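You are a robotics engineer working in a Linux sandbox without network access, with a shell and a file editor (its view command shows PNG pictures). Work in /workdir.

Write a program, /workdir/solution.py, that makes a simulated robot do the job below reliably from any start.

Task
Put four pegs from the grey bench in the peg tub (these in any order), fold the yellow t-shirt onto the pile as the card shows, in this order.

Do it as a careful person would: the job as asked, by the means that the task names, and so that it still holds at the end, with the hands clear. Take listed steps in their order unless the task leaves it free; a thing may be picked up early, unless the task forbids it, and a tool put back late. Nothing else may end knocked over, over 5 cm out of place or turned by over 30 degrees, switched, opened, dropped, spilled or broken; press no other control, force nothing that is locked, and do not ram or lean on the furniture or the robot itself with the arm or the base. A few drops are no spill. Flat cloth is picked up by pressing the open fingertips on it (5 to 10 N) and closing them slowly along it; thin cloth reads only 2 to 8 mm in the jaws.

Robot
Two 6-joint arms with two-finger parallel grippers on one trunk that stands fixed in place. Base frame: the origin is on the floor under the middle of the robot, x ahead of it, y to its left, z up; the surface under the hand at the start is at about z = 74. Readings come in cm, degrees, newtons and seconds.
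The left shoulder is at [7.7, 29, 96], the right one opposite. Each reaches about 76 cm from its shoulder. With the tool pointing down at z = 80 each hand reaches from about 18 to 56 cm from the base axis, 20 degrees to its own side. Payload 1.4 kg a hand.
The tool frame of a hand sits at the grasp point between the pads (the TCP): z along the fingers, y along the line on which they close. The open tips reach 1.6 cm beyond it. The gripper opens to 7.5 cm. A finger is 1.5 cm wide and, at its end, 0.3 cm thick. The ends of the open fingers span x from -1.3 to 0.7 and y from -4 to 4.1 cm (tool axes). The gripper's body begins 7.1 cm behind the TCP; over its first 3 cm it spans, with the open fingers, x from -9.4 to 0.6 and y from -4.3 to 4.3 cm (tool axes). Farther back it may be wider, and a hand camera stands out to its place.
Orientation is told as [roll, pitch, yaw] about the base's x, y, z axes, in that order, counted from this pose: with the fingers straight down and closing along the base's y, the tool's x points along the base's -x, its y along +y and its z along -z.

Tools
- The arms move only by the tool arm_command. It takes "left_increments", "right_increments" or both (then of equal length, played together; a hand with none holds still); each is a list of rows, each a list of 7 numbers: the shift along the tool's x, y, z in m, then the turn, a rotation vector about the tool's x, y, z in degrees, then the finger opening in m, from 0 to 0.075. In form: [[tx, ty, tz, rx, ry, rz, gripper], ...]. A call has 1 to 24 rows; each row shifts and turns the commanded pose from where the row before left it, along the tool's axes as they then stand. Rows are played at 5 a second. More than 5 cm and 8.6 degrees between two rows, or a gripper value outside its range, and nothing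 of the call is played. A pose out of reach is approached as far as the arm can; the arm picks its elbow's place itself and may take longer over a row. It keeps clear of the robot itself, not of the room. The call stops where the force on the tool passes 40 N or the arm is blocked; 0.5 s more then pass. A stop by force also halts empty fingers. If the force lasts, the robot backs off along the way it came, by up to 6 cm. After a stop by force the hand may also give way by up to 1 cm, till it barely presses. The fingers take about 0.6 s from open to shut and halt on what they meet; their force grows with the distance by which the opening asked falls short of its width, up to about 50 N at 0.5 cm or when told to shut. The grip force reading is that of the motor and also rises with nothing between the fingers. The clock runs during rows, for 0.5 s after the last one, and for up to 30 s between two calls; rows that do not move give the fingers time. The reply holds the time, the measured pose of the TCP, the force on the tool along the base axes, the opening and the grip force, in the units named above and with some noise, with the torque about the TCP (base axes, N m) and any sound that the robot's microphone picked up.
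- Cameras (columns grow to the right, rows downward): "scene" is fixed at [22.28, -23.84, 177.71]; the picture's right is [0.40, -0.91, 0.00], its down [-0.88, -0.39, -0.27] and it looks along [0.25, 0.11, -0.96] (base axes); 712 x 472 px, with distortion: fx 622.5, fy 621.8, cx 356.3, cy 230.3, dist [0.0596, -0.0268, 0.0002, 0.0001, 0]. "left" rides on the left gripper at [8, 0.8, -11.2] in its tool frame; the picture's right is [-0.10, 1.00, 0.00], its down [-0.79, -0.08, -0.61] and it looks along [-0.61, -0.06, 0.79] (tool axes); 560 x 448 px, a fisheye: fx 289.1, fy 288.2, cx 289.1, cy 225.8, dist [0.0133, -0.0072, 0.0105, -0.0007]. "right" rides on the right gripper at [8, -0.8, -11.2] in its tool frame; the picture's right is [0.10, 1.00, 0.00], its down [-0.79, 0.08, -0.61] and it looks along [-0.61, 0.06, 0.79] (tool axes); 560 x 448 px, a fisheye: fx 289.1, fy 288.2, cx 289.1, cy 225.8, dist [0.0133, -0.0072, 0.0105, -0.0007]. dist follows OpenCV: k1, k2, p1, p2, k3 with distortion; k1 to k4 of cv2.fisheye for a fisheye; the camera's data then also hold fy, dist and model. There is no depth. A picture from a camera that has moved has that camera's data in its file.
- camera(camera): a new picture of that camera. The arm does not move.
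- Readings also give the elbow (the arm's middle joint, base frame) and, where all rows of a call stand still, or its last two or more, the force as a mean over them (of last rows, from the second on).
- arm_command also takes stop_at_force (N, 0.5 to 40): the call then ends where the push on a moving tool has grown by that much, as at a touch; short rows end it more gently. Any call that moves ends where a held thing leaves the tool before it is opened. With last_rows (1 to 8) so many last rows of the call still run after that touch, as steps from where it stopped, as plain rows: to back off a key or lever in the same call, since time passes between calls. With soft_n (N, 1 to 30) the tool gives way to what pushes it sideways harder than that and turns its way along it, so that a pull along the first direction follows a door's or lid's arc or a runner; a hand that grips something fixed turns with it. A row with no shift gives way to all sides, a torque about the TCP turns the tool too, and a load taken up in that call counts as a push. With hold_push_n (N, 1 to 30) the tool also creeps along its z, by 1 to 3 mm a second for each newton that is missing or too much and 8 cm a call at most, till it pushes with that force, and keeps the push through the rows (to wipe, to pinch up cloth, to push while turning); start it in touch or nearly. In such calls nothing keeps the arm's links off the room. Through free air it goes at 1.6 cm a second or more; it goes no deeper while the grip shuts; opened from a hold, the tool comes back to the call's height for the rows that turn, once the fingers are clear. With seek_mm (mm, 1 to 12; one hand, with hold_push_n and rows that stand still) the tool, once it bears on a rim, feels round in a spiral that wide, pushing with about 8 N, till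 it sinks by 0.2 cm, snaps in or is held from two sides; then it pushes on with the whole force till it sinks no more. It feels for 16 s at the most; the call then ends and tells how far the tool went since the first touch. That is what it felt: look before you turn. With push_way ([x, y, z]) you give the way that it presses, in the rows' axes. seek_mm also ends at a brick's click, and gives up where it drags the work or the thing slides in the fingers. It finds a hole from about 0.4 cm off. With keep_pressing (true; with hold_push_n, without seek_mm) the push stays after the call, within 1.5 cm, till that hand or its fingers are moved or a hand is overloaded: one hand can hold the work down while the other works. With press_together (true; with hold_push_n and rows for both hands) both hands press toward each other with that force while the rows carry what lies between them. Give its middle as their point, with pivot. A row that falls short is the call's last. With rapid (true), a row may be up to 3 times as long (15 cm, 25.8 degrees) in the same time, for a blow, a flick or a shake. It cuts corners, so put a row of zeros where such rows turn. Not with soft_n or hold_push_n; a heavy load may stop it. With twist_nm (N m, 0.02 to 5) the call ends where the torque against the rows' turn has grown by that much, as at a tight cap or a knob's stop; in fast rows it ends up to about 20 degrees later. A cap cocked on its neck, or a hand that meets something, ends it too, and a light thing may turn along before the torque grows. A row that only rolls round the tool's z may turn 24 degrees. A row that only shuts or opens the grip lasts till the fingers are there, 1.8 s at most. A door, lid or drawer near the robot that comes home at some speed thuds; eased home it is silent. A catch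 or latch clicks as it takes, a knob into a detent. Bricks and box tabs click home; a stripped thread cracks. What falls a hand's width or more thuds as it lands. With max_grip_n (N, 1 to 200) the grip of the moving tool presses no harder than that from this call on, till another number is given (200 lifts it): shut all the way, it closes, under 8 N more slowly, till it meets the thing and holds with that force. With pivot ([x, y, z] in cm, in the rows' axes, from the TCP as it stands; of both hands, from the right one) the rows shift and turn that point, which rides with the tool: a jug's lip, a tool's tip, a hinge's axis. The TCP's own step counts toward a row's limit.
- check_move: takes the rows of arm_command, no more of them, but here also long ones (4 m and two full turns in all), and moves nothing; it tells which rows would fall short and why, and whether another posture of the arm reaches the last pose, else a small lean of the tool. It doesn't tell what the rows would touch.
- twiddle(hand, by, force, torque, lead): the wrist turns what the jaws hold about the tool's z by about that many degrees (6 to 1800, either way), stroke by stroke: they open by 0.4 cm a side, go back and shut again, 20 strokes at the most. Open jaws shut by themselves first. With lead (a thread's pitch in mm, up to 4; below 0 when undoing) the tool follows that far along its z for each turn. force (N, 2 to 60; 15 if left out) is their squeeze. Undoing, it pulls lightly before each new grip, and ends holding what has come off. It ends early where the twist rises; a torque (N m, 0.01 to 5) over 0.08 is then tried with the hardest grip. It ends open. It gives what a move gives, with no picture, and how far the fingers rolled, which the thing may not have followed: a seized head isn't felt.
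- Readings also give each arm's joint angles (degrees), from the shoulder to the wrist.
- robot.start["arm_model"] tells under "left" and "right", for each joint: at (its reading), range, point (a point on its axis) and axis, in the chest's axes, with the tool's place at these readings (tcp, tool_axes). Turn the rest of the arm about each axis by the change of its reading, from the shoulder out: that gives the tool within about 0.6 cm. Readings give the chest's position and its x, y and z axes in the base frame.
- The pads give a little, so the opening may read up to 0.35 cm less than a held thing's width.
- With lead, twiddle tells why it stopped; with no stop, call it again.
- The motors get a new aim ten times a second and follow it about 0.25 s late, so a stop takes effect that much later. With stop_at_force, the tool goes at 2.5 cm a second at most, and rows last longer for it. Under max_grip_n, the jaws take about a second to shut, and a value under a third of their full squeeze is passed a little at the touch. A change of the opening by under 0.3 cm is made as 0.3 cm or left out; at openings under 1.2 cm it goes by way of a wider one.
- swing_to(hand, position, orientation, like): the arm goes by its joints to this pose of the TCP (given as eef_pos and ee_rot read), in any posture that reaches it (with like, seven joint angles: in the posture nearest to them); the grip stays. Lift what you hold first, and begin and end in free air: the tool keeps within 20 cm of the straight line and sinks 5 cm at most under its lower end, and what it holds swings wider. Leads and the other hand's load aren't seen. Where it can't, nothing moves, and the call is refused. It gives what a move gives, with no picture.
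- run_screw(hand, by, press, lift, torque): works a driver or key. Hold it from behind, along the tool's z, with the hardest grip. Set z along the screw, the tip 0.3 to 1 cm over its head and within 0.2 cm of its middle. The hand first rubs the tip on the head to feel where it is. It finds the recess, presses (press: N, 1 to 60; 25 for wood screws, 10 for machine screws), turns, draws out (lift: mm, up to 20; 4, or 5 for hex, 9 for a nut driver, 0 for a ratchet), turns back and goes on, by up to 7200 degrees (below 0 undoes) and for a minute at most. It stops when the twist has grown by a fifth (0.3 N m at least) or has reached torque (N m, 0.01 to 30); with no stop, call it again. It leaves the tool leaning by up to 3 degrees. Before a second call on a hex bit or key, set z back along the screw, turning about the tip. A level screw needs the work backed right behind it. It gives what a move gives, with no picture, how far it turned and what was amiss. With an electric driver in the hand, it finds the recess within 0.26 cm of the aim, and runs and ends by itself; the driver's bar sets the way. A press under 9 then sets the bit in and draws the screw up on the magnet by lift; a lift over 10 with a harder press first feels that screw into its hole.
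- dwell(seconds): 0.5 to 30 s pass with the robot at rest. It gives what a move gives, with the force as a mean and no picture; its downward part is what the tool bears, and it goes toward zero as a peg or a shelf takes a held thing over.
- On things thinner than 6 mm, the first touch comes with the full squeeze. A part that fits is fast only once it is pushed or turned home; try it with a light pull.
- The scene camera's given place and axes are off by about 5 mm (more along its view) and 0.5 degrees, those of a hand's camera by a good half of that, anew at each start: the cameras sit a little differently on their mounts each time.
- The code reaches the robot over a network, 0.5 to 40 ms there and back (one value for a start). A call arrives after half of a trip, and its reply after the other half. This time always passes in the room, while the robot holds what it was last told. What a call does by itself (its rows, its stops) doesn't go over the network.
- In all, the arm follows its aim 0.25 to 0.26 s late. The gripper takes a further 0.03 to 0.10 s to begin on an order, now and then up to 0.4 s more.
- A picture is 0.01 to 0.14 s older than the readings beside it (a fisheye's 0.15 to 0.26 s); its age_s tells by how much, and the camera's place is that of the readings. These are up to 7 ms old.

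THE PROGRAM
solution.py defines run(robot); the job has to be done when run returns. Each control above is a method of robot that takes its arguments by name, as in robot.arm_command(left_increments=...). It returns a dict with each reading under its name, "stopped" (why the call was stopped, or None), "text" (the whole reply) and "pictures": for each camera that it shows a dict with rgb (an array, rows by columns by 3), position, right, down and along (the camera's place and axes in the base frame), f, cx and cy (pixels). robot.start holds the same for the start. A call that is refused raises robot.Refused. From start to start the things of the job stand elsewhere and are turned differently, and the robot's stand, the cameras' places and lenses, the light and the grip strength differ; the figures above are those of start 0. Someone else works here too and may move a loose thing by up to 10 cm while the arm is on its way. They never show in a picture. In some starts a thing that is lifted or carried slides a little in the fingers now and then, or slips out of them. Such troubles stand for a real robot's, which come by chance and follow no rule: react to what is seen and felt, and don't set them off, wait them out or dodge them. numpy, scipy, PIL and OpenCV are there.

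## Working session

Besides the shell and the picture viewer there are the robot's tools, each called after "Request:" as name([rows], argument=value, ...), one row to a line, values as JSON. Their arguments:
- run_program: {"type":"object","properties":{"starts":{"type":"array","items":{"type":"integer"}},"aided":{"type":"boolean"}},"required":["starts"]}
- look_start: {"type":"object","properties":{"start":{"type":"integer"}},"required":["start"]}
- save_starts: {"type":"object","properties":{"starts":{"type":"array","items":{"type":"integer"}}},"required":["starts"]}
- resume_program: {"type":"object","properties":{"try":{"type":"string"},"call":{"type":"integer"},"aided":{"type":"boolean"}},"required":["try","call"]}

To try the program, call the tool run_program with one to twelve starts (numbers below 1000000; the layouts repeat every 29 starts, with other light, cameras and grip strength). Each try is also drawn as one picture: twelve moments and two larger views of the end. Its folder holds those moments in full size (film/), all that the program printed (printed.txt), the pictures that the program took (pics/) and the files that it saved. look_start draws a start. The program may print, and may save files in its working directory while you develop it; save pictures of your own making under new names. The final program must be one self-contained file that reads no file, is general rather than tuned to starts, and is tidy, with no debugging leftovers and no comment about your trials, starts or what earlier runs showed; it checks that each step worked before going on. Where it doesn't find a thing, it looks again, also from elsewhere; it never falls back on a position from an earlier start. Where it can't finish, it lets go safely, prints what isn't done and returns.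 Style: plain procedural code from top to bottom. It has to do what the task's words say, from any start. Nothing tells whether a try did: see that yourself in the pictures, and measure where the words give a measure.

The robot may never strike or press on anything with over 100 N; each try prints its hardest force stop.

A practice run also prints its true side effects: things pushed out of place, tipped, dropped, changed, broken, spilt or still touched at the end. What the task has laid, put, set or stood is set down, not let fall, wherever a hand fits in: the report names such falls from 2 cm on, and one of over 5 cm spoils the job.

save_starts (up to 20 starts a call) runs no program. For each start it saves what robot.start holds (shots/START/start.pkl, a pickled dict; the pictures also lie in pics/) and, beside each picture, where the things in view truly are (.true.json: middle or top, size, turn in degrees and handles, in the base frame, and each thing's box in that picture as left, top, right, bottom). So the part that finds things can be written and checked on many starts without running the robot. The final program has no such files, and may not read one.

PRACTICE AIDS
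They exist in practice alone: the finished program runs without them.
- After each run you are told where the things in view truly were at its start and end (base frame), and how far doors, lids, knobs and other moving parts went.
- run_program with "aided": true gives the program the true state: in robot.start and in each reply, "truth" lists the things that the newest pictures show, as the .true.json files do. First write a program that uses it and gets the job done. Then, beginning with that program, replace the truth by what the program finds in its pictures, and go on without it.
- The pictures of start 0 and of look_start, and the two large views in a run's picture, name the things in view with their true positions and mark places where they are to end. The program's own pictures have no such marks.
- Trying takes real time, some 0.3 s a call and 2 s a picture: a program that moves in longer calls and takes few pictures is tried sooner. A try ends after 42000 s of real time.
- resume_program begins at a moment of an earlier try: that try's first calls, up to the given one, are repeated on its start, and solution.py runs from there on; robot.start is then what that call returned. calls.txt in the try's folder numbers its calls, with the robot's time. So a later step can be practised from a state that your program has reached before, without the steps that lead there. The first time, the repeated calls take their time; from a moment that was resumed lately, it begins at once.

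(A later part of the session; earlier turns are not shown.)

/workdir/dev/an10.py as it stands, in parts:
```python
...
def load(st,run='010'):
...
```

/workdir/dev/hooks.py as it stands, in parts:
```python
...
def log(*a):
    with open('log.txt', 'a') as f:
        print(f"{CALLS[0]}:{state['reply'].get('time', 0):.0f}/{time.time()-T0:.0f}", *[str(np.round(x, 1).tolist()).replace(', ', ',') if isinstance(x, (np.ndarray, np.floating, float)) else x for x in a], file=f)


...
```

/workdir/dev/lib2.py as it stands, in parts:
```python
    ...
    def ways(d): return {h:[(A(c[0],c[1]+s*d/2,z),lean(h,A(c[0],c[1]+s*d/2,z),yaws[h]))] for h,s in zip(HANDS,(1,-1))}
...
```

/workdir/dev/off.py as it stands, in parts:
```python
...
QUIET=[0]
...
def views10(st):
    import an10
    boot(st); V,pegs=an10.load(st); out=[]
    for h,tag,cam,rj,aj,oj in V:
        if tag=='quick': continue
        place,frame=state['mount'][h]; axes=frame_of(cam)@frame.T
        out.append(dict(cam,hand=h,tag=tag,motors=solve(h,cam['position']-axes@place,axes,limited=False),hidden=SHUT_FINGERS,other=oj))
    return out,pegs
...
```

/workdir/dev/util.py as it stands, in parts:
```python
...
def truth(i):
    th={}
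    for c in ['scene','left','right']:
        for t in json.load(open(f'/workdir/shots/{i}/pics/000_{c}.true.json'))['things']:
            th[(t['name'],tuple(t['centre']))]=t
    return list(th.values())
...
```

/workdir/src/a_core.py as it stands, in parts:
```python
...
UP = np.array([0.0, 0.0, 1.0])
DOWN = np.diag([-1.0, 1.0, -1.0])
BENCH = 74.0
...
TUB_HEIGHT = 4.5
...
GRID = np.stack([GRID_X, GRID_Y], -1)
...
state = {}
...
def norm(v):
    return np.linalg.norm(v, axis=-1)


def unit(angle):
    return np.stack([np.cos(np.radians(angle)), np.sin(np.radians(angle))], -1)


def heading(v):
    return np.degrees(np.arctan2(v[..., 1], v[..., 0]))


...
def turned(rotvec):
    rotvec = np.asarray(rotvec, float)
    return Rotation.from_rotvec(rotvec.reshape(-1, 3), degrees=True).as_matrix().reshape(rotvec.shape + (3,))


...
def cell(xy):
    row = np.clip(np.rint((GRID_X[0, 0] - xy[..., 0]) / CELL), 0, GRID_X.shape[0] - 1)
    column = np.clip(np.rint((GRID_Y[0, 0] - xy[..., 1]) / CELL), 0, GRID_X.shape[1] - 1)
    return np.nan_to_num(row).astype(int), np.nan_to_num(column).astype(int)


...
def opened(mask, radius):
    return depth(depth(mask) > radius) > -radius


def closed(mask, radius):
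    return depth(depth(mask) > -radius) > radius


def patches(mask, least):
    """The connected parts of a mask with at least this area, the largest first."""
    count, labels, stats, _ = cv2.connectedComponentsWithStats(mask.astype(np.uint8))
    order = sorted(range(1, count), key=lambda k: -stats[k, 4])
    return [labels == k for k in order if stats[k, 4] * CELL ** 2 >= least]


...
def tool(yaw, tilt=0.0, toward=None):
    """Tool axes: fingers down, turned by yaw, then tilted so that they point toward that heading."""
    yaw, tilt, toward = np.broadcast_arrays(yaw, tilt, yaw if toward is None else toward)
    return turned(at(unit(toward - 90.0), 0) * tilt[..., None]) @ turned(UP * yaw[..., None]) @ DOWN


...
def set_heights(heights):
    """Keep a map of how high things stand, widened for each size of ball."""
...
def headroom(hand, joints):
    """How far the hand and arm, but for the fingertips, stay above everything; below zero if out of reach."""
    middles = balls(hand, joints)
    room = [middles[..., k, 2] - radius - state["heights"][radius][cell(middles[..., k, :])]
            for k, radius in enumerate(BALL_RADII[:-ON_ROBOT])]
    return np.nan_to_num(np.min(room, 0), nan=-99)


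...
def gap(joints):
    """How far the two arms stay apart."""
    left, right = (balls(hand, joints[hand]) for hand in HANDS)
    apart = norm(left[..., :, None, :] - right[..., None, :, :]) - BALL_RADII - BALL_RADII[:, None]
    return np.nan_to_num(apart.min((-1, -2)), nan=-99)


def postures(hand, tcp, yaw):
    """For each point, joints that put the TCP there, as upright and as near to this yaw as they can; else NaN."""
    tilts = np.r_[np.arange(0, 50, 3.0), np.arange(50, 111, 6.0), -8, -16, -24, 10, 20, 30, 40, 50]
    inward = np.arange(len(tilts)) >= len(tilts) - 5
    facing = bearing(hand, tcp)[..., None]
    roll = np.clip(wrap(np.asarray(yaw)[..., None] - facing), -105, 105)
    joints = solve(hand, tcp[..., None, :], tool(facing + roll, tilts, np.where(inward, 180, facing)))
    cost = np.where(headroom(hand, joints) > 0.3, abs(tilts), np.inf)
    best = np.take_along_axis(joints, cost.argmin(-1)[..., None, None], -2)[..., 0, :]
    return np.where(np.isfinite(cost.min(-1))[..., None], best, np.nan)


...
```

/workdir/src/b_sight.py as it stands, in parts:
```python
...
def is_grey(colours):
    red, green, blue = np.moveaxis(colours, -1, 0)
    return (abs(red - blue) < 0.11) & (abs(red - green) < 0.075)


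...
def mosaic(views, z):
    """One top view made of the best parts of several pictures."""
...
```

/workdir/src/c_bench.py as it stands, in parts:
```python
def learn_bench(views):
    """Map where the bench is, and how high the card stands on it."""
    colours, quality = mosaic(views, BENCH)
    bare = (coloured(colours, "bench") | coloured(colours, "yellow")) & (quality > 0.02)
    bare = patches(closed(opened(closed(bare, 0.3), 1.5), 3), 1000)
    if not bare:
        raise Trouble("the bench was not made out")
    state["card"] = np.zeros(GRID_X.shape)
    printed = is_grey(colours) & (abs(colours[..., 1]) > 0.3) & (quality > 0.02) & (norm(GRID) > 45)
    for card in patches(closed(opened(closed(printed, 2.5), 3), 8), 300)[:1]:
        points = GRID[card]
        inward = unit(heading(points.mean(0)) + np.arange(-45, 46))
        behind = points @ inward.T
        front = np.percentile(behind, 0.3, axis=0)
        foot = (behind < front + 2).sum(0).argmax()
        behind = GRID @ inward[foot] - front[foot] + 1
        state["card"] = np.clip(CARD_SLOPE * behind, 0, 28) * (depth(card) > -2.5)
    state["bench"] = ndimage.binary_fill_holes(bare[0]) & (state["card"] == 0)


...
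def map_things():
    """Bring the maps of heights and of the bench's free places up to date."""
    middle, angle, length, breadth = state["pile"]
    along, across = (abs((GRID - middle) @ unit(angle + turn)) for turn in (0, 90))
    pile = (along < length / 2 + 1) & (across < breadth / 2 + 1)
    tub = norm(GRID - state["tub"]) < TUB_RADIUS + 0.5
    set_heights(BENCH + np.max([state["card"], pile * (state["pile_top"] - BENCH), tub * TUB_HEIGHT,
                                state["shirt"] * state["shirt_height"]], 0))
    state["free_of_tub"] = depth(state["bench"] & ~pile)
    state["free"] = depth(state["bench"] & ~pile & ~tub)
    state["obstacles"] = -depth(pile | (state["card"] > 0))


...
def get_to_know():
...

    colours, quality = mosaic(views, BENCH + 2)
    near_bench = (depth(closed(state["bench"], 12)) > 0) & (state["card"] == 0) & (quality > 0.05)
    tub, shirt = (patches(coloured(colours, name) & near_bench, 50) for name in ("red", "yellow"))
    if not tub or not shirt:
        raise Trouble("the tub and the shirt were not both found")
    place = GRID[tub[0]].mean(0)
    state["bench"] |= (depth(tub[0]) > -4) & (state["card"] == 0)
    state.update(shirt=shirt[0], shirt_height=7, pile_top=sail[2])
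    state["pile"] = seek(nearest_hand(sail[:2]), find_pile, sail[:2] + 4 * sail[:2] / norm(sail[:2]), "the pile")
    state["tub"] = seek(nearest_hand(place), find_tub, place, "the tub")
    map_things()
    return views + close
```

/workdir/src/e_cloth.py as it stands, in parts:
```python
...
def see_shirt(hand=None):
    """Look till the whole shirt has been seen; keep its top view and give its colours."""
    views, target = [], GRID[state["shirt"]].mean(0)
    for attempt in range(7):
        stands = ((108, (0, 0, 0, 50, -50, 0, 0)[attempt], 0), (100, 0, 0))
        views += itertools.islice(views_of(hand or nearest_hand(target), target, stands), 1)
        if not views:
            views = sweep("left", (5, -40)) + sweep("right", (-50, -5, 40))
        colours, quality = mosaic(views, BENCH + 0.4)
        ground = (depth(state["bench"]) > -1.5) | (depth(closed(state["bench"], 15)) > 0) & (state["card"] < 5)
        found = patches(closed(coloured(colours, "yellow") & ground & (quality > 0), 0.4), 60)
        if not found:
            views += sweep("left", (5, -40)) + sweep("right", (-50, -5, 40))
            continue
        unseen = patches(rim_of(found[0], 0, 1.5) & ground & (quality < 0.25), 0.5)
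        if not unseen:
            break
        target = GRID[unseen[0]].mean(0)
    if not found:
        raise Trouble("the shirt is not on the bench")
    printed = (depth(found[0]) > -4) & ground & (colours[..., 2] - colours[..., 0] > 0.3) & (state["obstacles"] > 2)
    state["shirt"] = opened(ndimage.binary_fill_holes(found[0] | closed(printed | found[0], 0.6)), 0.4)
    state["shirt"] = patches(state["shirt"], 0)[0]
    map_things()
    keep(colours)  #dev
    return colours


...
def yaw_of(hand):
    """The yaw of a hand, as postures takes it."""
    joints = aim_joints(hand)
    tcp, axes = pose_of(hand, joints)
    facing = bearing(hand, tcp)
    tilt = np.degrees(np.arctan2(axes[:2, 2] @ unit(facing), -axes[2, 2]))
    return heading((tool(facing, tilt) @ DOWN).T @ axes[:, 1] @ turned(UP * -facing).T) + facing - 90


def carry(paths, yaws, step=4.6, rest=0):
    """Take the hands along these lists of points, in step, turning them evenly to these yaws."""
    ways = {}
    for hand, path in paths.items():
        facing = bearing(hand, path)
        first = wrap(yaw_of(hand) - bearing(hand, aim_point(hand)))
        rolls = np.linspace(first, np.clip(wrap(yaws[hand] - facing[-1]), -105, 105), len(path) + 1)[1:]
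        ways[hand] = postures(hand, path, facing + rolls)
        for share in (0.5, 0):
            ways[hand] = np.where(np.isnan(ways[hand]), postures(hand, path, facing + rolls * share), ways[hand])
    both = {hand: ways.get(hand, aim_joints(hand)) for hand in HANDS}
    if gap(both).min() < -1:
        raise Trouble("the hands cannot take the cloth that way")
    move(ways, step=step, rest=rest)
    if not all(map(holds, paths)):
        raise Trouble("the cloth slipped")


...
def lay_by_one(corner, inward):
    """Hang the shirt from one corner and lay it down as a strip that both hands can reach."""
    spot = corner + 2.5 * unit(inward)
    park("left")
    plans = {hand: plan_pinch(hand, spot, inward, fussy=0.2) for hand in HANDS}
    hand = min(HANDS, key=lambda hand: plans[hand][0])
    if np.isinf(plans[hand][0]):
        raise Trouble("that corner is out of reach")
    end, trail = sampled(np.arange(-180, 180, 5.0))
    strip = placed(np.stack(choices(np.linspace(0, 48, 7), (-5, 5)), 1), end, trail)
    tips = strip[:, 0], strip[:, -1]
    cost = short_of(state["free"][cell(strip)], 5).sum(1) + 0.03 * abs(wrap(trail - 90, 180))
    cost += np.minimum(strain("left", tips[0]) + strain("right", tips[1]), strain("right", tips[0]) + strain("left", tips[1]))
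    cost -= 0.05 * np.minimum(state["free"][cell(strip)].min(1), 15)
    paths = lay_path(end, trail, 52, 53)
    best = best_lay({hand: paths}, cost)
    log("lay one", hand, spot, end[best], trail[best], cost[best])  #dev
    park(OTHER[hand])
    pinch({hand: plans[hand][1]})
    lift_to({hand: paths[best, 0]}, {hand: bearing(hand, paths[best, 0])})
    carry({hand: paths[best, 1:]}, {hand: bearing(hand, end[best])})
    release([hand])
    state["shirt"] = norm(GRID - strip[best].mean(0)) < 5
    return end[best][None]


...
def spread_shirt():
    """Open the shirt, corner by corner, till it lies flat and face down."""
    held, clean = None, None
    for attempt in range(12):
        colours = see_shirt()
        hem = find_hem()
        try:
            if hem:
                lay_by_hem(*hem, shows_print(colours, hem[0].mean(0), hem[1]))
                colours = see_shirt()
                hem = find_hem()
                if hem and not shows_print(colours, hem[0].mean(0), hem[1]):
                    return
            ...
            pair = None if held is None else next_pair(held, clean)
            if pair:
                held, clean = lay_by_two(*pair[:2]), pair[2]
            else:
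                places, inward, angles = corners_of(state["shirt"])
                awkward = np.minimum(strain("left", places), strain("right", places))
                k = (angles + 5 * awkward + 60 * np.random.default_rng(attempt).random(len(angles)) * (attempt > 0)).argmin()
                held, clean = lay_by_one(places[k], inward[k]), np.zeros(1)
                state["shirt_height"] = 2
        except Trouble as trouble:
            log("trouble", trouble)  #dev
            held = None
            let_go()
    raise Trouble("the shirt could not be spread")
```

```bash
cd /workdir; for f in dev/mk.sh dev/hooks.py dev/x2.py dev/s0.py dev/s1.py dev/fake.py dev/off.py dev/t11.py dev/util.py dev/t10.py; do echo "=== $f"; cat $f; done; ls; ls tmp | head -80; ls runs 2>/dev/null
```

```text
=== dev/mk.sh
#!/bin/bash
# mk.sh [extra dev files...] : src/*.py + hooks + extras -> solution.py
cd /workdir; cat src/*.py dev/hooks.py $(for e in "$@"; do echo dev/$e.py; done) > solution.py; python3 -c "import ast;ast.parse(open('solution.py').read())"; date
=== dev/hooks.py


import time, pickle, zlib, traceback
T0 = time.time()
CALLS = [0]


def log(*a):
    with open('log.txt', 'a') as f:
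        print(f"{CALLS[0]}:{state['reply'].get('time', 0):.0f}/{time.time()-T0:.0f}", *[str(np.round(x, 1).tolist()).replace(', ', ',') if isinstance(x, (np.ndarray, np.floating, float)) else x for x in a], file=f)


def true(name):
    return [t for t in state.get('truth') or state['reply'].get('truth') or [] if t['name'] == name]


def keep(colours):
    state['kept'] = n = state.get('kept', 0) + 1
    t = (true('yellow t-shirt') or [{}])[0]
    log('seen', n, 'area', int(state['shirt'].sum() * CELL ** 2), t.get('lies_open'), t.get('top_z'))
    with open(f'top{n:02d}.pkl', 'wb') as f:
        f.write(zlib.compress(pickle.dumps((np.clip(np.exp(colours) * 130, 0, 255).astype(np.uint8), state['shirt'], t, CALLS[0]))))


def checkpoint(name):
    log('checkpoint', name)
    with open(f'ck_{name}.pkl', 'wb') as f:
        f.write(zlib.compress(pickle.dumps({k: (v.astype(np.float16) if k == 'card' else v) for k, v in state.items() if k not in ('robot', 'reply', 'views', 'heights', 'free', 'free_of_tub', 'obstacles')})))


class Counted:
    def __init__(s, robot): s.r = robot; s.start = robot.start; s.Refused = robot.Refused
    def __getattr__(s, name):
        def call(**k):
            CALLS[0] += 1
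            return getattr(s.r, name)(**k)
        return call
=== dev/x2.py


def run(robot):
    wake(Counted(robot))
    try:
        views = get_to_know()
        state["home"] = state["tub"]
        log("tub", state["tub"], "pile", *state["pile"], state["pile_top"])
        stow_pegs(views)
        state["spread"] = plan_spread()
        area = np.zeros(GRID_X.shape, np.uint8)
        rows, columns = cell(placed(np.array([[-2, 17], [LENGTH, 28], [LENGTH, -28], [-2, -17]]), *state["spread"]))
        clear_tub_from(cv2.fillPoly(area, [np.stack([columns, rows], 1)], 1) > 0)
        checkpoint("pegs")
        if STAGE > 0:
            spread_shirt()
            checkpoint("flat")
        else:
            put_tub_back()
    except Exception:
        log(traceback.format_exc())
    pickle.dump(state.get("views"), open("views.pkl", "wb"))
=== dev/s0.py
STAGE = 0
=== dev/s1.py
STAGE = 1
=== dev/fake.py
"""Dry run of solution.py against a kinematic stand-in with a painted bench, to catch coding errors."""
import sys,os,pickle,importlib.util,numpy as np,cv2
sys.path.insert(0,'/workdir/dev')
import util
from scipy.spatial.transform import Rotation as Rot
spec=importlib.util.spec_from_file_location('sol','/workdir/solution.py'); S=importlib.util.module_from_spec(spec); spec.loader.exec_module(S)
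D=np.diag([-1.,1,-1]); G=S.GRID
HALF=[(0,15.5),(27,15.5),(26,19),(34,24),(41,15.5),(44,5),(42,0)]; TEE=np.array(HALF+[(a,-b) for a,b in HALF[-2::-1]],float)
def poly(im,P,col):
    r,c=S.cell(P); cv2.fillPoly(im,[np.stack([c,r],1)],col)
def rect(a,b): return np.array([[a,b],[a,-b],[-a,-b],[-a,b]])/2
class Fake:
    class Refused(Exception): pass
    def __init__(s,i):
        s.start=pickle.load(open(f'/workdir/shots/{i}/start.pkl','rb')); T=util.truth(i); s.start['truth']=T; s.r=dict(s.start); s.t=0
        s.P={h:[np.array(s.r[h+'_eef_pos']),Rot.from_euler('xyz',s.r[h+'_ee_rot'],degrees=True).as_matrix()@D] for h in S.HANDS}
        s.mount={h:((s.start['pictures'][h]['position']-p)@R,R.T@S.frame_of(s.start['pictures'][h])) for h,(p,R) in s.P.items()}
        s.bench,s.card,s.pile,c=pickle.load(open(f'/workdir/tmp/map{i}.pkl','rb'))
        s.pegs=[[np.array(t['centre'][:2]),t['yaw']] for t in T if t['name']=='peg']; s.tub=np.array([t for t in T if t['name']=='peg tub'][0]['centre'][:2])
        s.shirt=S.placed(np.array([[10,2],[4,10],[-8,8],[-10,-5],[2,-11.]]),c,0); s.held={}; s.n=0; s.print=None
        p=s.start['pictures']['left']; u,v=np.meshgrid(np.arange(560),np.arange(448)); s.rays={}
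        for h in S.HANDS:
            p=s.start['pictures'][h]; a=(u-p['cx'])/p['f']; b=(v-p['cy'])/p['fy']; d=np.hypot(a,b)+1e-9; t=d.copy()
            for _ in range(4): t=d/np.polyval([*p['dist'][::-1],1],t*t)
            s.rays[h]=np.stack([np.sin(t)*a/d,np.sin(t)*b/d,np.cos(t)],-1)
    def reply(s):
        for h,(p,R) in s.P.items():
            q=p.copy(); q[2]=max(q[2],(77.5 if S.norm(p[:2]-s.pile[0])<10 else 74)+S.tip_drop(R,3.5))
            if len(s.held)==2:
                d=p-s.P[S.OTHER[h]][0]; q-=d/S.norm(d)*max(0,S.norm(d)-s.span)*0.4
            s.r[h+'_eef_pos']=list(map(float,q.round(2))); s.r[h+'_ee_rot']=list(map(float,Rot.from_matrix(R@D).as_euler('xyz',degrees=True)))
        s.r['time']=round(s.t,1); return dict(s.r)
    def arm_command(s,**k):
        let=[]
        for h in S.HANDS:
            rows=k.get(h+'_increments')
            if rows is None: continue
            assert 1<=len(rows)<=24; m=3 if k.get('rapid') else 1
            for r in rows:
                assert np.linalg.norm(r[:3])<=0.05*m and np.linalg.norm(r[3:6])<=8.6*m and 0<=r[6]<=0.075,r
                p,R=s.P[h]; s.P[h]=[p+R@np.array(r[:3])*100,R@Rot.from_rotvec(r[3:6],degrees=True).as_matrix()]
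            p=s.P[h][0]; n=len(rows)
            if r[6]==0 and h not in s.held and p[2]<78.5 and s.r[h+'_width']>0:
                near=[k for k,g in enumerate(s.pegs) if S.norm(g[0]-p[:2])<3]
                if near: s.pegs.pop(near[0]); s.held[h]=('peg',1.6)
                elif S.norm(s.tub-p[:2])<7: s.held[h]=('tub',.3,s.tub-p[:2])
                else: s.held[h]=('cloth',.3); s.span=25 if s.n>=3 else 44
            if r[6]>0 and h in s.held:
                what=s.held.pop(h)
                if what[0]=='tub': s.tub=p[:2]+what[2]
                if what[0]=='cloth': let.append(p[:2])
            s.r[h+'_width']=s.held[h][1] if h in s.held else r[6]*100
            if len(rows)>5: s.way=s.P[h][0][:2]-s.last if hasattr(s,'last') else np.array([1.,0]); s.last=s.P[h][0][:2]
        if let and s.n<9:
            s.n+=1; m=np.mean(let,0); a=S.heading(-s.way); s.print=None
            if len(let)==2: a=S.heading(let[0]-let[1])+90; a+=180*(S.unit(a)@s.way>0)
            s.shirt=S.placed({1:np.array([[-2,0],[20,6],[46,0],[20,-6.]]),2:np.array([[-2,23],[30,5],[-2,-23.]]),3:np.array([[-2,23],[4,15.5],[34,15.5],[34,-15.5],[4,-15.5],[-2,-23.]])}.get(s.n,TEE-(1.5,0)),m,a)
            if s.n==3 and int(sys.argv[1])%2: s.print=S.placed(rect(3,10)+(11,0),m,a)
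            if s.n>3 and abs(S.unit(a)[0])<.5: s.shirt=S.placed(rect(22,31)+(9.5,0),m,a)
        s.t+=n*0.2+0.5; return s.reply()
    def camera(s,camera):
        h=camera; p,R=s.P[h]; pos=p+R@s.mount[h][0]; F=R@s.mount[h][1]; w=s.rays[h]@F.T; out=None
        for z in (74,75,76.2,77.5):
            im=np.zeros(G.shape[:2]+(3,),np.uint8)
            if z==74:
                im[:]=(130,105,90); im[s.bench]=125; im[s.card>0]=215; poly(im,s.shirt,(190,150,50))
                if s.print is not None: poly(im,s.print,(70,90,150))
            if z==75:
                for c,a in s.pegs: poly(im,S.placed(rect(7.4,1.6),c,a),(190,155,120))
            if z==76.2: im[S.norm(G-s.tub)<5.6]=(160,35,30)
            if z==77.5: poly(im,S.placed(rect(22,18),*s.pile[:2]),(60,115,90)); poly(im,S.placed(rect(6,6)-(4,0),*s.pile[:2]),(200,200,200))
            P=pos+w*((z-pos[2])/np.minimum(w[...,2],-1e-3))[...,None]
            v=cv2.remap(im,((75-P[...,1])*4).astype(np.float32),((100-P[...,0])*4).astype(np.float32),cv2.INTER_NEAREST)
            out=v if out is None else np.where(v.any(-1)[...,None],v,out)
        return {'pictures':{h:dict(s.start['pictures'][h],rgb=out,position=pos,right=F[:,0],down=F[:,1],along=F[:,2])},'truth':s.start['truth']}
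    def dwell(s,seconds): s.t+=seconds; return s.reply()
if __name__=='__main__':
    i=sys.argv[1]; os.makedirs(f'/workdir/tmp/f{i}',exist_ok=True); os.chdir(f'/workdir/tmp/f{i}'); open('log.txt','w')
    f=Fake(int(i)); S.run(f); print(i,round(f.t))
=== dev/off.py
"""offline access to src/*"""
import sys,glob,pickle,time,types; sys.path.insert(0,'/workdir/dev')
import util
for f in sorted(glob.glob('/workdir/src/*.py')): exec(compile(open(f).read(),f,'exec'))
QUIET=[0]
def log(*a):
    if not QUIET[0]: print(*[np.round(x, 1).tolist() if isinstance(x, (np.ndarray, np.floating, float)) else x for x in a])
def boot(st): wake(types.SimpleNamespace(start=pickle.load(open(f'/workdir/shots/{st%29}/start.pkl','rb'))))
def views10(st):
    import an10
    boot(st); V,pegs=an10.load(st); out=[]
    for h,tag,cam,rj,aj,oj in V:
        if tag=='quick': continue
        place,frame=state['mount'][h]; axes=frame_of(cam)@frame.T
        out.append(dict(cam,hand=h,tag=tag,motors=solve(h,cam['position']-axes@place,axes,limited=False),hidden=SHUT_FINGERS,other=oj))
    return out,pegs
def show(colours): return np.clip(np.exp(colours)*130,0,255).astype(np.uint8)
def px(xy):
    r,c=cell(np.asarray(xy,float)[...,:2]); return np.stack([c,r],-1).astype(np.int32)
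def save(ims,n,name='s',scale=1):
    im=util.grid(ims,n)
    if scale!=1: im=cv2.resize(im,None,fx=scale,fy=scale,interpolation=cv2.INTER_AREA)
    cv2.imwrite(f'/workdir/tmp/{name}.png',im[...,::-1])
=== dev/t11.py
from off import *
QUIET[0]=1; ims=[]
for st in (0,1,2,3,4,5,9,12,16,21,27,28):
    V,pegs=views10(st); state['offsets'],state['skew'],state['tint']=pickle.load(open(f'tmp/cal{st}.pkl','rb')); S=[v for v in V if v['tag']=='survey']
    learn_bench(S); T=util.truth(st); g=[t for t in T if 'green' in t['name']]; sails=sails_in(V)
    pile=(vec(*g[0]['centre'][:2]),g[0]['yaw']+90) if g else (np.median(sails,0)+(4,-1),-15)
    c=vec(*[t for t in T if 'yellow' in t['name']][0]['centre'][:2]); print(st,len(sails),end='; ')
    pickle.dump((state['bench']|(norm(GRID-pile[0])<18)|(norm(GRID-c)<11),state['card'],pile,c),open(f'tmp/map{st}.pkl','wb'))
    c,q=mosaic(S,74); im=show(c)*(q>0.02)[...,None].astype(np.uint8); im[abs(depth(state['bench']))<.4]=(0,255,255); im[(state['card']>0)&(state['card']%8<2)]=(255,0,255); ims.append(im[:420])
save(ims,4,scale=.45)
=== dev/util.py
import cv2, numpy as np, pickle, json
def project(p, P):
    P=np.asarray(P,float); d=P-np.asarray(p['position'])
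    x=d@np.asarray(p['right']); y=d@np.asarray(p['down']); z=d@np.asarray(p['along'])
    k=p['dist']
    if p['model']=='fisheye':
        r=np.hypot(x,y)+1e-9; t=np.arctan2(r,z); t2=t*t
        s=t*(1+t2*(k[0]+t2*(k[1]+t2*(k[2]+t2*k[3]))))/r
        u,v=x*s,y*s; ok=t<1.15
    else:
        ok=z>1; z=np.where(ok,z,1); a,b=x/z,y/z; r2=a*a+b*b; ok&=r2<1.2
        s=1+r2*(k[0]+r2*(k[1]+r2*k[4]))
        u=a*s+2*k[2]*a*b+k[3]*(r2+2*a*a); v=b*s+k[2]*(r2+2*b*b)+2*k[3]*a*b
    return np.stack([np.where(ok,p['cx']+p['f']*u,-1e4),np.where(ok,p['cy']+p['fy']*v,-1e4)],-1)
def ortho(p,x0=-20,x1=100,y0=-100,y1=70,res=0.25,z=74):
    xs=np.arange(x1,x0,-res); ys=np.arange(y1,y0,-res)
    X,Y=np.meshgrid(xs,ys,indexing='ij')
    uv=project(p,np.stack([X,Y,np.full_like(X,z)],-1)).astype(np.float32)
    return cv2.remap(p['rgb'],uv[...,0],uv[...,1],cv2.INTER_LINEAR)
def load(path):
    p=json.load(open(path[:-4]+'.json')); p['rgb']=cv2.imread(path)[...,::-1].copy(); return p
def truth(i):
    th={}
    for c in ['scene','left','right']:
        for t in json.load(open(f'/workdir/shots/{i}/pics/000_{c}.true.json'))['things']:
            th[(t['name'],tuple(t['centre']))]=t
    return list(th.values())
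def grid(ims,n):
    ims=list(ims)
    while len(ims)%n: ims.append(np.zeros_like(ims[0]))
    return np.vstack([np.hstack(ims[i:i+n]) for i in range(0,len(ims),n)])
=== dev/t10.py
import cv2,glob,sys,numpy as np,re; sys.path.insert(0,'dev'); import util
ims=[]
for tag in ('diag','flat'):
  for d in sorted(glob.glob('runs/008_*')):
    f=glob.glob(d+f'/top*{tag}.png')
    if not f: continue
    im=cv2.imread(f[0]); L=[l for l in open(d+'/log.txt') if l.startswith(tag)][-1]
    try:
        c,n=eval(L.split('|')[1].split()[0])
        for i,p in enumerate(c+[n]):
            u=(int((50-p[1])/.2),int((90-p[0])/.2)); cv2.putText(im,'HHSSN'[i],(u[0]-6,u[1]+6),0,0.7,(0,0,255),2)
    except Exception as e: pass
    im=im[50:400,90:510].copy(); cv2.putText(im,d[-7:]+tag,(5,20),0,.6,(255,255,255),2); ims.append(cv2.resize(im,None,fx=.7,fy=.7,interpolation=cv2.INTER_AREA))
cv2.imwrite('tmp/s.png',util.grid(ims,6))
for d in sorted(glob.glob('runs/008_*'))[:7]:
    o=[]
    for l in open(d+'/log.txt'):
        m=re.match(r'd(\d+) (-?\d+) .*?l\[(.*?)\].*?r\[(.*?)\]',l)
        if m: o.append(f"{m[1]}:{float(m[3].split(',')[1])-float(m[4].split(',')[1]):.1f}/{m[2]}")
    print(d[-7:],*o)
dev
pics
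runs
shots
solution.py
src
start0
tmp
all0.png
all1.png
all2.png
cal.pkl
cal0.pkl
cal1.pkl
cal12.pkl
cal16.pkl
cal2.pkl
cal21.pkl
cal27.pkl
cal28.pkl
cal3.pkl
cal4.pkl
cal5.pkl
cal9.pkl
card.png
f
f0
f9
lay0.png
lay1.png
map0.pkl
map1.pkl
map12.pkl
map16.pkl
map2.pkl
map21.pkl
map27.pkl
map28.pkl
map3.pkl
map4.pkl
map5.pkl
map9.pkl
obs10.pkl
s.png
s2.png
003_start28
004_start14
005_start14
006_start13
006_start14
006_start2
006_start8
007_start0
007_start12
007_start13
007_start14
007_start15
007_start18
007_start2
007_start24
007_start25
007_start26
007_start6
007_start8
008_start0
008_start10
008_start12
008_start13
008_start14
008_start15
008_start18
008_start2
008_start24
008_start25
008_start26
008_start8
010_start0
010_start1
010_start12
010_start16
010_start2
010_start21
010_start27
010_start28
010_start3
010_start4
010_start5
010_start9
```

```bash
cd /workdir; cat > dev/t12.py <<'E'
from off import *
QUIET[0]=1
for st in range(29):
    T=util.truth(st); print(st,[(t['name'][:6],np.round(t['centre'][:2]).tolist(),round(t['yaw']),np.round(t.get('size',[0])).tolist()) for t in T if 'card' in t['name'] or 'bench' in t['name']])
for st in (0,1,2,3,4,5,9,12,16,21,27,28):
    V,pegs=views10(st); state['offsets'],state['skew'],state['tint']=pickle.load(open(f'tmp/cal{st}.pkl','rb')); S=[v for v in V if v['tag']=='survey']
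    colours, quality = mosaic(S, BENCH)
    printed = is_grey(colours) & (abs(colours[..., 1]) > 0.3) & (quality > 0.02) & (norm(GRID) > 45)
    card=patches(closed(opened(closed(printed, 2.5), 3), 8), 300)[0]
    points = GRID[card]; h=heading(points.mean(0)); A=np.arange(-45, 46,5)
    inward = unit(h + A); behind = points @ inward.T; front = np.percentile(behind, 0.3, axis=0)
    print(st, round(h), (behind < front + 2).sum(0))
E
PYTHONPATH=dev python3 dev/t12.py; cat tmp/f0/log.txt | tail -30; cat tmp/f9/log.txt | tail
```

```text
421:719/45 span 28.0 2.4
421:719/45 trouble the hands cannot take the cloth that way
441:758/47 seen 12 area 733 0.2 80.5
441:758/47 hem 1.7000000476837158
441:758/47 by hem False 60.3
444:764/47 press [-0.0,-0.0,0.7] [0.0,0.0,0.7]
445:765/47 shut 0.3 0.3
446:770/47 span 19.0 -0.0
447:771/47 span 22.0 0.0
448:773/47 span 25.0 -0.0
449:774/47 span 28.0 2.4
449:774/47 trouble the hands cannot take the cloth that way
469:813/49 seen 13 area 733 0.2 80.5
469:813/49 hem 1.7000000476837158
469:813/49 by hem False 59.9
472:819/49 press [0.0,0.0,0.7] [-0.0,-0.0,0.7]
473:820/49 shut 0.3 0.3
474:824/49 span 19.0 -0.0
475:826/49 span 22.0 0.0
476:827/49 span 25.0 -0.0
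477:828/49 span 28.0 2.4
477:828/49 trouble the hands cannot take the cloth that way
483:839/49 Traceback (most recent call last):
  File "/workdir/solution.py", line 1364, in run
    spread_shirt()
    ~~~~~~~~~~~~^^
  File "/workdir/solution.py", line 1309, in spread_shirt
    raise Trouble("the shirt could not be spread")
sol.Trouble: the shirt could not be spread

219:268/31 hem 0
219:268/31 trouble that corner is out of reach
219:268/31 Traceback (most recent call last):
  File "/workdir/solution.py", line 1364, in run
    spread_shirt()
    ~~~~~~~~~~~~^^
  File "/workdir/solution.py", line 1309, in spread_shirt
    raise Trouble("the shirt could not be spread")
sol.Trouble: the shirt could not be spread
Traceback (most recent call last):
  File "/workdir/dev/t12.py", line 1, in <module>
    from off import *
  File "/workdir/dev/off.py", line 3, in <module>
    import util
  File "/workdir/dev/util.py", line 1, in <module>
    import cv2, numpy as np, pickle, json
ModuleNotFoundError: No module named 'cv2'
```

```bash
cd /workdir; python3 dev/t12.py
```

```text
0 []
1 []
2 []
3 [('foldin', [74.0, -4.0], -80, [42.0, 19.0, 26.0])]
4 []
5 []
6 []
7 []
8 []
9 []
10 [('foldin', [69.0, -14.0], -90, [42.0, 19.0, 26.0])]
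11 []
12 []
13 []
14 []
15 []
16 [('foldin', [44.0, -73.0], -125, [42.0, 19.0, 26.0])]
17 []
18 []
19 []
20 []
21 []
22 []
23 []
24 []
25 []
26 []
27 []
28 []
0 -15 [ 320  300  290  296  282  278  281  284  290  300  314  332  363  476
  840 1297  828  617  498]
1 -26 [1201  896  578  463  422  393  377  376  377  383  399  409  431  514
  668  819 1102 1053  765]
2 -19 [ 377  365  354  342  332  327  328  336  352  384  446  647 1222 1132
  706  534  437  395  368]
3 -4 [299 298 299 308 320 335 342 351 365 483 695 556 389 508 708 753 675 506
 466]
4 -45 [ 424  427  433  448  473  512  568  669 1038 1426  728  535  478  455
  436  422  411  404  400]
5 -22 [932 559 404 342 310 291 280 274 264 267 265 264 266 374 824 811 697 528
 447]
9 -27 [ 812  730  609  510  446  407  388  385  391  407  431  476  555  716
 1106 1297  830  592  495]
12 -14 [ 253  250  248  252  258  261  274  288  315  336  388  579 1043  845
  632  451  316  279  280]
16 -53 [466 497 535 551 557 560 559 546 526 486 452 428 427 447 978 731 563 525
 513]
21 -27 [1033  756  538  469  435  418  412  419  437  461  585 1052 1252  709
  589  534  477  443  416]
27 -57 [ 528  476  442  400  373  357  352  346  351  375  429  511  631  790
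 1250 1042  625  506  470]
28 5 [280 274 271 270 274 283 301 338 415 905 604 465 433 403 389 400 428 464
 478]
```

```bash
cd /workdir; sed -i 's/np.arange(-45, 46))/np.arange(-20, 46))/' src/c_bench.py; python3 dev/t11.py; grep -n "lay\|spread\|trouble\|hem" tmp/f0/log.txt | head -30; grep -n "lay\|spread\|trouble\|hem\|seen" tmp/f9/log.txt | head
```

```text
0 3; 1 2; 2 2; 3 3; 4 0; 5 3; 9 2; 12 5; 16 0; 21 2; 27 1; 28 3; 18:150:197/24 spread at [66.8,4.5] 175.0 23.100000381469727
22:169:221/26 hem 0
23:169:221/26 lay one right [54.2,-41.9] [46.5,11.8] -90.0 -0.6
27:184:255/27 hem 0
28:184:255/27 lay two 40.9 [30.5,-3.5] 0.0 16.2
35:192:271/28 lay two 44.1 [30.5,-3.5] 0.0 16.3
37:213:308/30 hem 0
38:213:308/30 lay two 40 [30.5,-3.5] 0.0 16.1
46:222:325/30 lay two 44.0 [30.5,-3.5] 0.0 16.3
48:234:348/31 hem 0
49:234:348/31 lay two 40 [30.5,-3.5] 0.0 16.1
53:239:363/32 lay two 26.9 [31.8,7.8] -10.0 14.6
55:259:398/34 hem 2.5999999046325684
56:259:398/34 by hem False 169.6
57:259:398/34 turn hem [45.0,-1.8] 75.0 [-11.6,3.1,0.0] 7.1
67:291:455/37 trouble the hands cannot take the cloth that way
69:308:488/38 hem 0
70:309:491/38 lay one right [49.1,-4.5] [46.5,11.8] -90.0 -0.6
74:332:540/41 hem 3.0999999046325684
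75:332:540/41 by hem False 90.0
82:341:561/41 trouble the hands cannot take the cloth that way
84:356:591/42 hem 1.600000023841858
85:356:591/42 by hem False 59.9
92:365:610/42 trouble the hands cannot take the cloth that way
94:385:649/43 hem 1.7000000476837158
95:385:649/43 by hem False 59.9
102:393:665/44 trouble the hands cannot take the cloth that way
104:413:704/45 hem 1.7000000476837158
105:413:704/45 by hem False 60.3
112:421:719/45 trouble the hands cannot take the cloth that way
18:159:216/24 spread at [65.0,9.0] 180.0 8.899999618530273
21:175:235/25 seen 1 area 240 0.2 80.5
22:175:235/26 hem 0
23:175:235/26 trouble that corner is out of reach
24:179:238/26 seen 2 area 240 0.2 80.5
25:179:238/26 hem 0
26:179:238/26 trouble that corner is out of reach
27:183:241/26 seen 3 area 240 0.2 80.5
28:183:241/26 hem 0
29:183:241/26 trouble that corner is out of reach
```

```bash
cd /workdir; python3 - <<'E'
import re
s=open('src/e_cloth.py').read()
s=s.replace('''    if gap(both).min() < -1:
''','''    if gap(both).min() < -1:
        log("carry", gap(both), *[np.c_[paths[h], ways[h]] for h in paths])  #dev
''')
s=s.replace('''    if np.isinf(plans[hand][0]):
''','''    if np.isinf(plans[hand][0]):
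        log("corner", spot, state["card"][cell(spot)])  #dev
''')
open('src/e_cloth.py','w').write(s)
E
dev/mk.sh x2 s1; (python3 dev/fake.py 0 & python3 dev/fake.py 9; wait); grep -m3 "carry" tmp/f0/log.txt; grep -m3 corner tmp/f9/log.txt
```

```text
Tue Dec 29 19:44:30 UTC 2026
9 268
0 839
291:455/41 carry [18.1,12.1,8.7,9.7,13.0,17.8,-99.0] [[22.5,21.0,120.3,8.3,-37.7,91.9,84.2,116.5,-78.3],[29.8,20.3,113.0,-8.7,-15.7,87.5,84.9,95.4,-82.2],[37.1,19.7,105.6,-10.4,9.2,77.3,84.5,91.2,-69.2],[44.4,19.1,98.3,-10.6,32.7,61.5,82.8,90.3,-54.2],[51.7,18.4,91.0,-10.7,52.9,43.5,77.7,90.4,-38.5],[59.0,17.8,83.6,-11.0,63.8,39.9,58.4,90.6,-22.6],[66.3,17.1,76.3,nan,nan,nan,nan,nan,nan]] [[20.3,-4.0,120.3,48.3,-11.5,72.2,84.0,82.5,94.6],[27.6,-4.7,113.0,39.9,-2.7,77.9,81.1,86.1,96.2],[34.9,-5.3,105.6,33.1,13.2,74.0,80.9,88.5,97.8],[42.2,-6.0,98.3,27.5,33.9,60.0,80.1,89.4,79.5],[49.6,-6.6,91.0,23.6,57.0,36.1,80.9,89.5,60.9],[56.9,-7.2,83.6,20.7,66.1,35.9,60.0,88.9,42.5],[64.2,-7.9,76.3,18.9,76.0,36.4,34.6,88.9,24.2]]
341:561/44 carry [18.1,12.1,8.7,9.7,13.0,17.8,-99.0] [[22.5,21.0,120.3,8.3,-37.7,91.9,84.2,116.5,-78.3],[29.8,20.3,113.0,-8.7,-15.7,87.5,84.9,95.4,-82.2],[37.1,19.7,105.6,-10.4,9.2,77.3,84.5,91.2,-69.2],[44.4,19.1,98.3,-10.6,32.7,61.5,82.8,90.3,-54.2],[51.7,18.4,91.0,-10.7,52.9,43.5,77.7,90.4,-38.5],[59.0,17.8,83.6,-11.0,63.8,39.9,58.4,90.6,-22.6],[66.3,17.1,76.3,nan,nan,nan,nan,nan,nan]] [[20.3,-4.0,120.3,48.3,-11.5,72.2,84.0,82.5,94.6],[27.6,-4.7,113.0,39.9,-2.7,77.9,81.1,86.1,96.2],[34.9,-5.3,105.6,33.1,13.2,74.0,80.9,88.5,97.8],[42.2,-6.0,98.3,27.5,33.9,60.0,80.1,89.4,79.5],[49.6,-6.6,91.0,23.6,57.0,36.1,80.9,89.5,60.9],[56.9,-7.2,83.6,20.7,66.1,35.9,60.0,88.9,42.5],[64.2,-7.9,76.3,18.9,76.0,36.4,34.6,88.9,24.2]]
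365:610/45 carry [18.1,12.1,8.7,9.7,13.0,17.8,-99.0] [[22.5,21.0,120.3,8.3,-37.7,91.9,84.2,116.5,-78.3],[29.8,20.3,113.0,-8.7,-15.7,87.5,84.9,95.4,-82.2],[37.1,19.7,105.6,-10.4,9.2,77.3,84.5,91.2,-69.2],[44.4,19.1,98.3,-10.6,32.7,61.5,82.8,90.3,-54.2],[51.7,18.4,91.0,-10.7,52.9,43.5,77.7,90.4,-38.5],[59.0,17.8,83.6,-11.0,63.8,39.9,58.4,90.6,-22.6],[66.3,17.1,76.3,nan,nan,nan,nan,nan,nan]] [[20.3,-4.0,120.3,48.3,-11.5,72.2,84.0,82.5,94.6],[27.6,-4.7,113.0,39.9,-2.7,77.9,81.1,86.1,96.2],[34.9,-5.3,105.6,33.1,13.2,74.0,80.9,88.5,97.8],[42.2,-6.0,98.3,27.5,33.9,60.0,80.1,89.4,79.5],[49.6,-6.6,91.0,23.6,57.0,36.1,80.9,89.5,60.9],[56.9,-7.2,83.6,20.7,66.1,35.9,60.0,88.9,42.5],[64.2,-7.9,76.3,18.9,76.0,36.4,34.6,88.9,24.2]]
175:235/30 corner [41.5,-39.8] 0.0
175:235/30 trouble that corner is out of reach
179:238/31 corner [45.9,-41.9] 0.0
```

```bash
cd /workdir; python3 - <<'E'
s=open('src/e_cloth.py').read()
s=s.replace('''    return heading((tool(facing, tilt) @ DOWN).T @ axes[:, 1] @ turned(UP * -facing).T) + facing - 90
''','''    return heading(axes[:, 1] @ tool(facing, tilt) @ DOWN) + facing - 90
''')
s=s.replace('''                state["shirt_height"] = 2
''','')
s=s.replace('''    held, clean = None, None
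    for attempt in range(12):''','''    held, clean = None, None
    state["heap"] = 0
    for attempt in range(12):''')
s=s.replace('''    state["shirt"] = patches(state["shirt"], 0)[0]
    map_things()
''','''    state["shirt"] = patches(state["shirt"], 0)[0]
''')
s=s.replace('''    state["heap"] = 0
''','''    state["heap"] = 0
    map_things()
''')
open('src/e_cloth.py','w').write(s)
s=open('src/c_bench.py').read()
s=s.replace('''    set_heights(BENCH + np.max([state["card"], pile * (state["pile_top"] - BENCH), tub * TUB_HEIGHT,
                                state["shirt"] * state["shirt_height"]], 0))''','''    set_heights(BENCH + np.max([state["card"], pile * (state["pile_top"] - BENCH), tub * TUB_HEIGHT,
                                state["shirt"] * state["heap"]], 0))''')
s=s.replace('shirt_height=7','heap=6')
open('src/c_bench.py','w').write(s)
E
dev/mk.sh x2 s1; (python3 dev/fake.py 0 & python3 dev/fake.py 9; wait); grep -v "span\|press\|shut" tmp/f0/log.txt | cut -c1-200 | tail -22;  grep -v "span\|press\|shut" tmp/f9/log.txt | cut -c1-200| tail -22
```

```text
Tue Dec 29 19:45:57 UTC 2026
9 462
0 798
402:670/41 hem 1.5
402:670/41 by hem False 56.6
410:683/41 carry [19.4,17.9,17.0,16.6,16.6,16.8,-99.0] [[22.5,21.0,120.3,-20.4,-29.0,78.6,82.7,96.1,-12.2],[29.8,20.3,113.0,-18.9,-9.1,78.5,83.6,91.4,-13.1],[37.1,19.7,105.6,-16.5,13.7,70.7,83.6,90.4,
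410:683/41 trouble the hands cannot take the cloth that way
430:722/43 seen 12 area 695 0.2 80.5
430:722/43 hem 1.5
430:722/43 by hem False 56.6
438:735/43 carry [19.4,17.9,17.0,16.6,16.6,16.8,-99.0] [[22.5,21.0,120.3,-20.4,-29.0,78.6,82.7,96.1,-12.2],[29.8,20.3,113.0,-18.9,-9.1,78.5,83.6,91.4,-13.1],[37.1,19.7,105.6,-16.5,13.7,70.7,83.6,90.4,
438:735/43 trouble the hands cannot take the cloth that way
458:774/44 seen 13 area 695 0.2 80.5
458:774/44 hem 1.5
458:774/44 by hem False 56.6
466:787/44 carry [19.4,17.9,17.0,16.6,16.6,16.8,-99.0] [[22.5,21.0,120.3,-20.4,-29.0,78.6,82.7,96.1,-12.2],[29.8,20.3,113.0,-18.9,-9.1,78.5,83.6,91.4,-13.1],[37.1,19.7,105.6,-16.5,13.7,70.7,83.6,90.4,
466:787/44 trouble the hands cannot take the cloth that way
472:798/44 Traceback (most recent call last):
  File "/workdir/solution.py", line 1366, in run
    spread_shirt()
    ~~~~~~~~~~~~^^
  File "/workdir/solution.py", line 1311, in spread_shirt
    raise Trouble("the shirt could not be spread")
sol.Trouble: the shirt could not be spread

159:216/25 spread at [65.0,9.0] 180.0 8.899999618530273
164:223/25 rim right 0.3 [34.9,-12.8] [34.0,-36.0] 0.0 24.0
169:230/25 checkpoint pegs
175:235/26 seen 1 area 240 0.2 80.5
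175:235/26 hem 0
175:235/26 lay one right [41.5,-39.8] [45.2,26.2] -90.0 -0.3
192:272/27 seen 2 area 295 0.2 80.5
192:272/27 hem 0
192:272/27 lay two 41.2 [26.8,4.2] 0.0 4.3
200:287/27 lay two 44.1 [26.8,4.2] 0.0 4.3
214:314/28 seen 3 area 739 0.2 80.5
214:314/28 hem 0
214:314/28 lay two 40 [26.8,4.2] 0.0 4.3
223:333/29 lay two 43.9 [26.8,4.2] 0.0 4.3
245:377/31 seen 4 area 1173 0.2 80.5
245:377/31 hem 3.0999999046325684
245:377/31 by hem True -179.7
245:377/31 turn hem [40.8,1.8] 80.0 [-11.8,2.1,0.0] 0.4
263:413/32 seen 5 area 685 0.2 80.5
290:462/35 seen 6 area 1478 0.2 80.5
290:462/35 hem 3.0999999046325684
290:462/35 checkpoint flat
```

```bash
cd /workdir; python3 - <<'E'
s=open('src/a_core.py').read()
s=s.replace('def postures(hand, tcp, yaw):','def postures(hand, tcp, yaw, margin=0.3):').replace('headroom(hand, joints) > 0.3, abs(tilts)','headroom(hand, joints) > margin, abs(tilts)')
open('src/a_core.py','w').write(s)
s=open('src/e_cloth.py').read()
s=s.replace('''        for share in (0.5, 0):
            ways[hand] = np.where(np.isnan(ways[hand]), postures(hand, path, facing + rolls * share), ways[hand])
''','''        for share, margin in ((1, -0.7), (0.5, -0.7), (0, -0.7), (0, -2)):
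            others = postures(hand, path, facing + rolls * share, margin)
            ways[hand] = np.where(np.isnan(ways[hand]), others, ways[hand])
''')
open('src/e_cloth.py','w').write(s)
E
dev/mk.sh x2 s1; (python3 dev/fake.py 0 & python3 dev/fake.py 1; wait); (python3 dev/fake.py 4 & python3 dev/fake.py 5; wait); for i in 0 1 4 5; do echo "== $i"; grep -v "span\|press\|shut\|peg \|took\|seen" tmp/f$i/log.txt | cut -c1-150 | tail -12; done
```

```text
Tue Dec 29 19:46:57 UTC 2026
1 463
0 697
5 677
4 464
== 0
300:460/37 hem 0
314:474/40 hem 0
315:477/40 lay one right [64.5,-8.6] [46.5,11.8] -90.0 -0.6
337:523/41 hem 3.0999999046325684
337:523/41 by hem False 90.0
363:568/44 hem 0
377:583/46 hem 0
378:585/46 lay one right [64.5,-8.6] [46.5,11.8] -90.0 -0.6
400:631/48 hem 3.0999999046325684
400:631/48 by hem False 90.0
430:697/50 hem 3.0999999046325684
430:697/50 checkpoint flat
== 1
175:218/27 lay one right [54.2,-27.9] [44.2,24.8] -100.0 3.1
192:256/27 hem 0
192:256/28 lay two 40.6 [32.0,4.5] 0.0 7.2
200:272/28 lay two 44.0 [32.0,4.5] 0.0 8.3
212:296/29 hem 0
212:296/29 lay two 40 [32.0,4.5] 0.0 7.2
223:314/29 lay two 44.0 [32.0,4.5] 0.0 8.3
245:359/31 hem 3.0999999046325684
245:359/31 by hem True -180.0
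245:359/32 turn hem [42.8,0.0] 80.0 [-11.8,2.1,0.0] 6.2
299:463/37 hem 3.0999999046325684
299:463/37 checkpoint flat
== 4
331:448/49 trouble the hem's corners are out of reach
345:464/51 hem 3.0999999046325684
345:464/51 by hem False 40.2
345:464/51 trouble the hem's corners are out of reach
345:464/51 Traceback (most recent call last):
  File "/workdir/solution.py", line 1367, in run
    spread_shirt()
    ~~~~~~~~~~~~^^
  File "/workdir/solution.py", line 1312, in spread_shirt
    raise Trouble("the shirt could not be spread")
sol.Trouble: the shirt could not be spread

== 5
372:632/40 lay two 25.5 [33.5,-1.8] -5.0 16.3
384:657/40 hem 0
384:657/40 lay two 40 [33.5,-1.8] -5.0 16.6
391:672/41 lay two 25.5 [33.5,-1.8] -5.0 16.3
394:677/41 Traceback (most recent call last):
  File "/workdir/solution.py", line 1367, in run
    spread_shirt()
    ~~~~~~~~~~~~^^
  File "/workdir/solution.py", line 1312, in spread_shirt
    raise Trouble("the shirt could not be spread")
sol.Trouble: the shirt could not be spread
```

```bash
cd /workdir; dev/mk.sh x2 s0
```

```text
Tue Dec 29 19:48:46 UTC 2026
```

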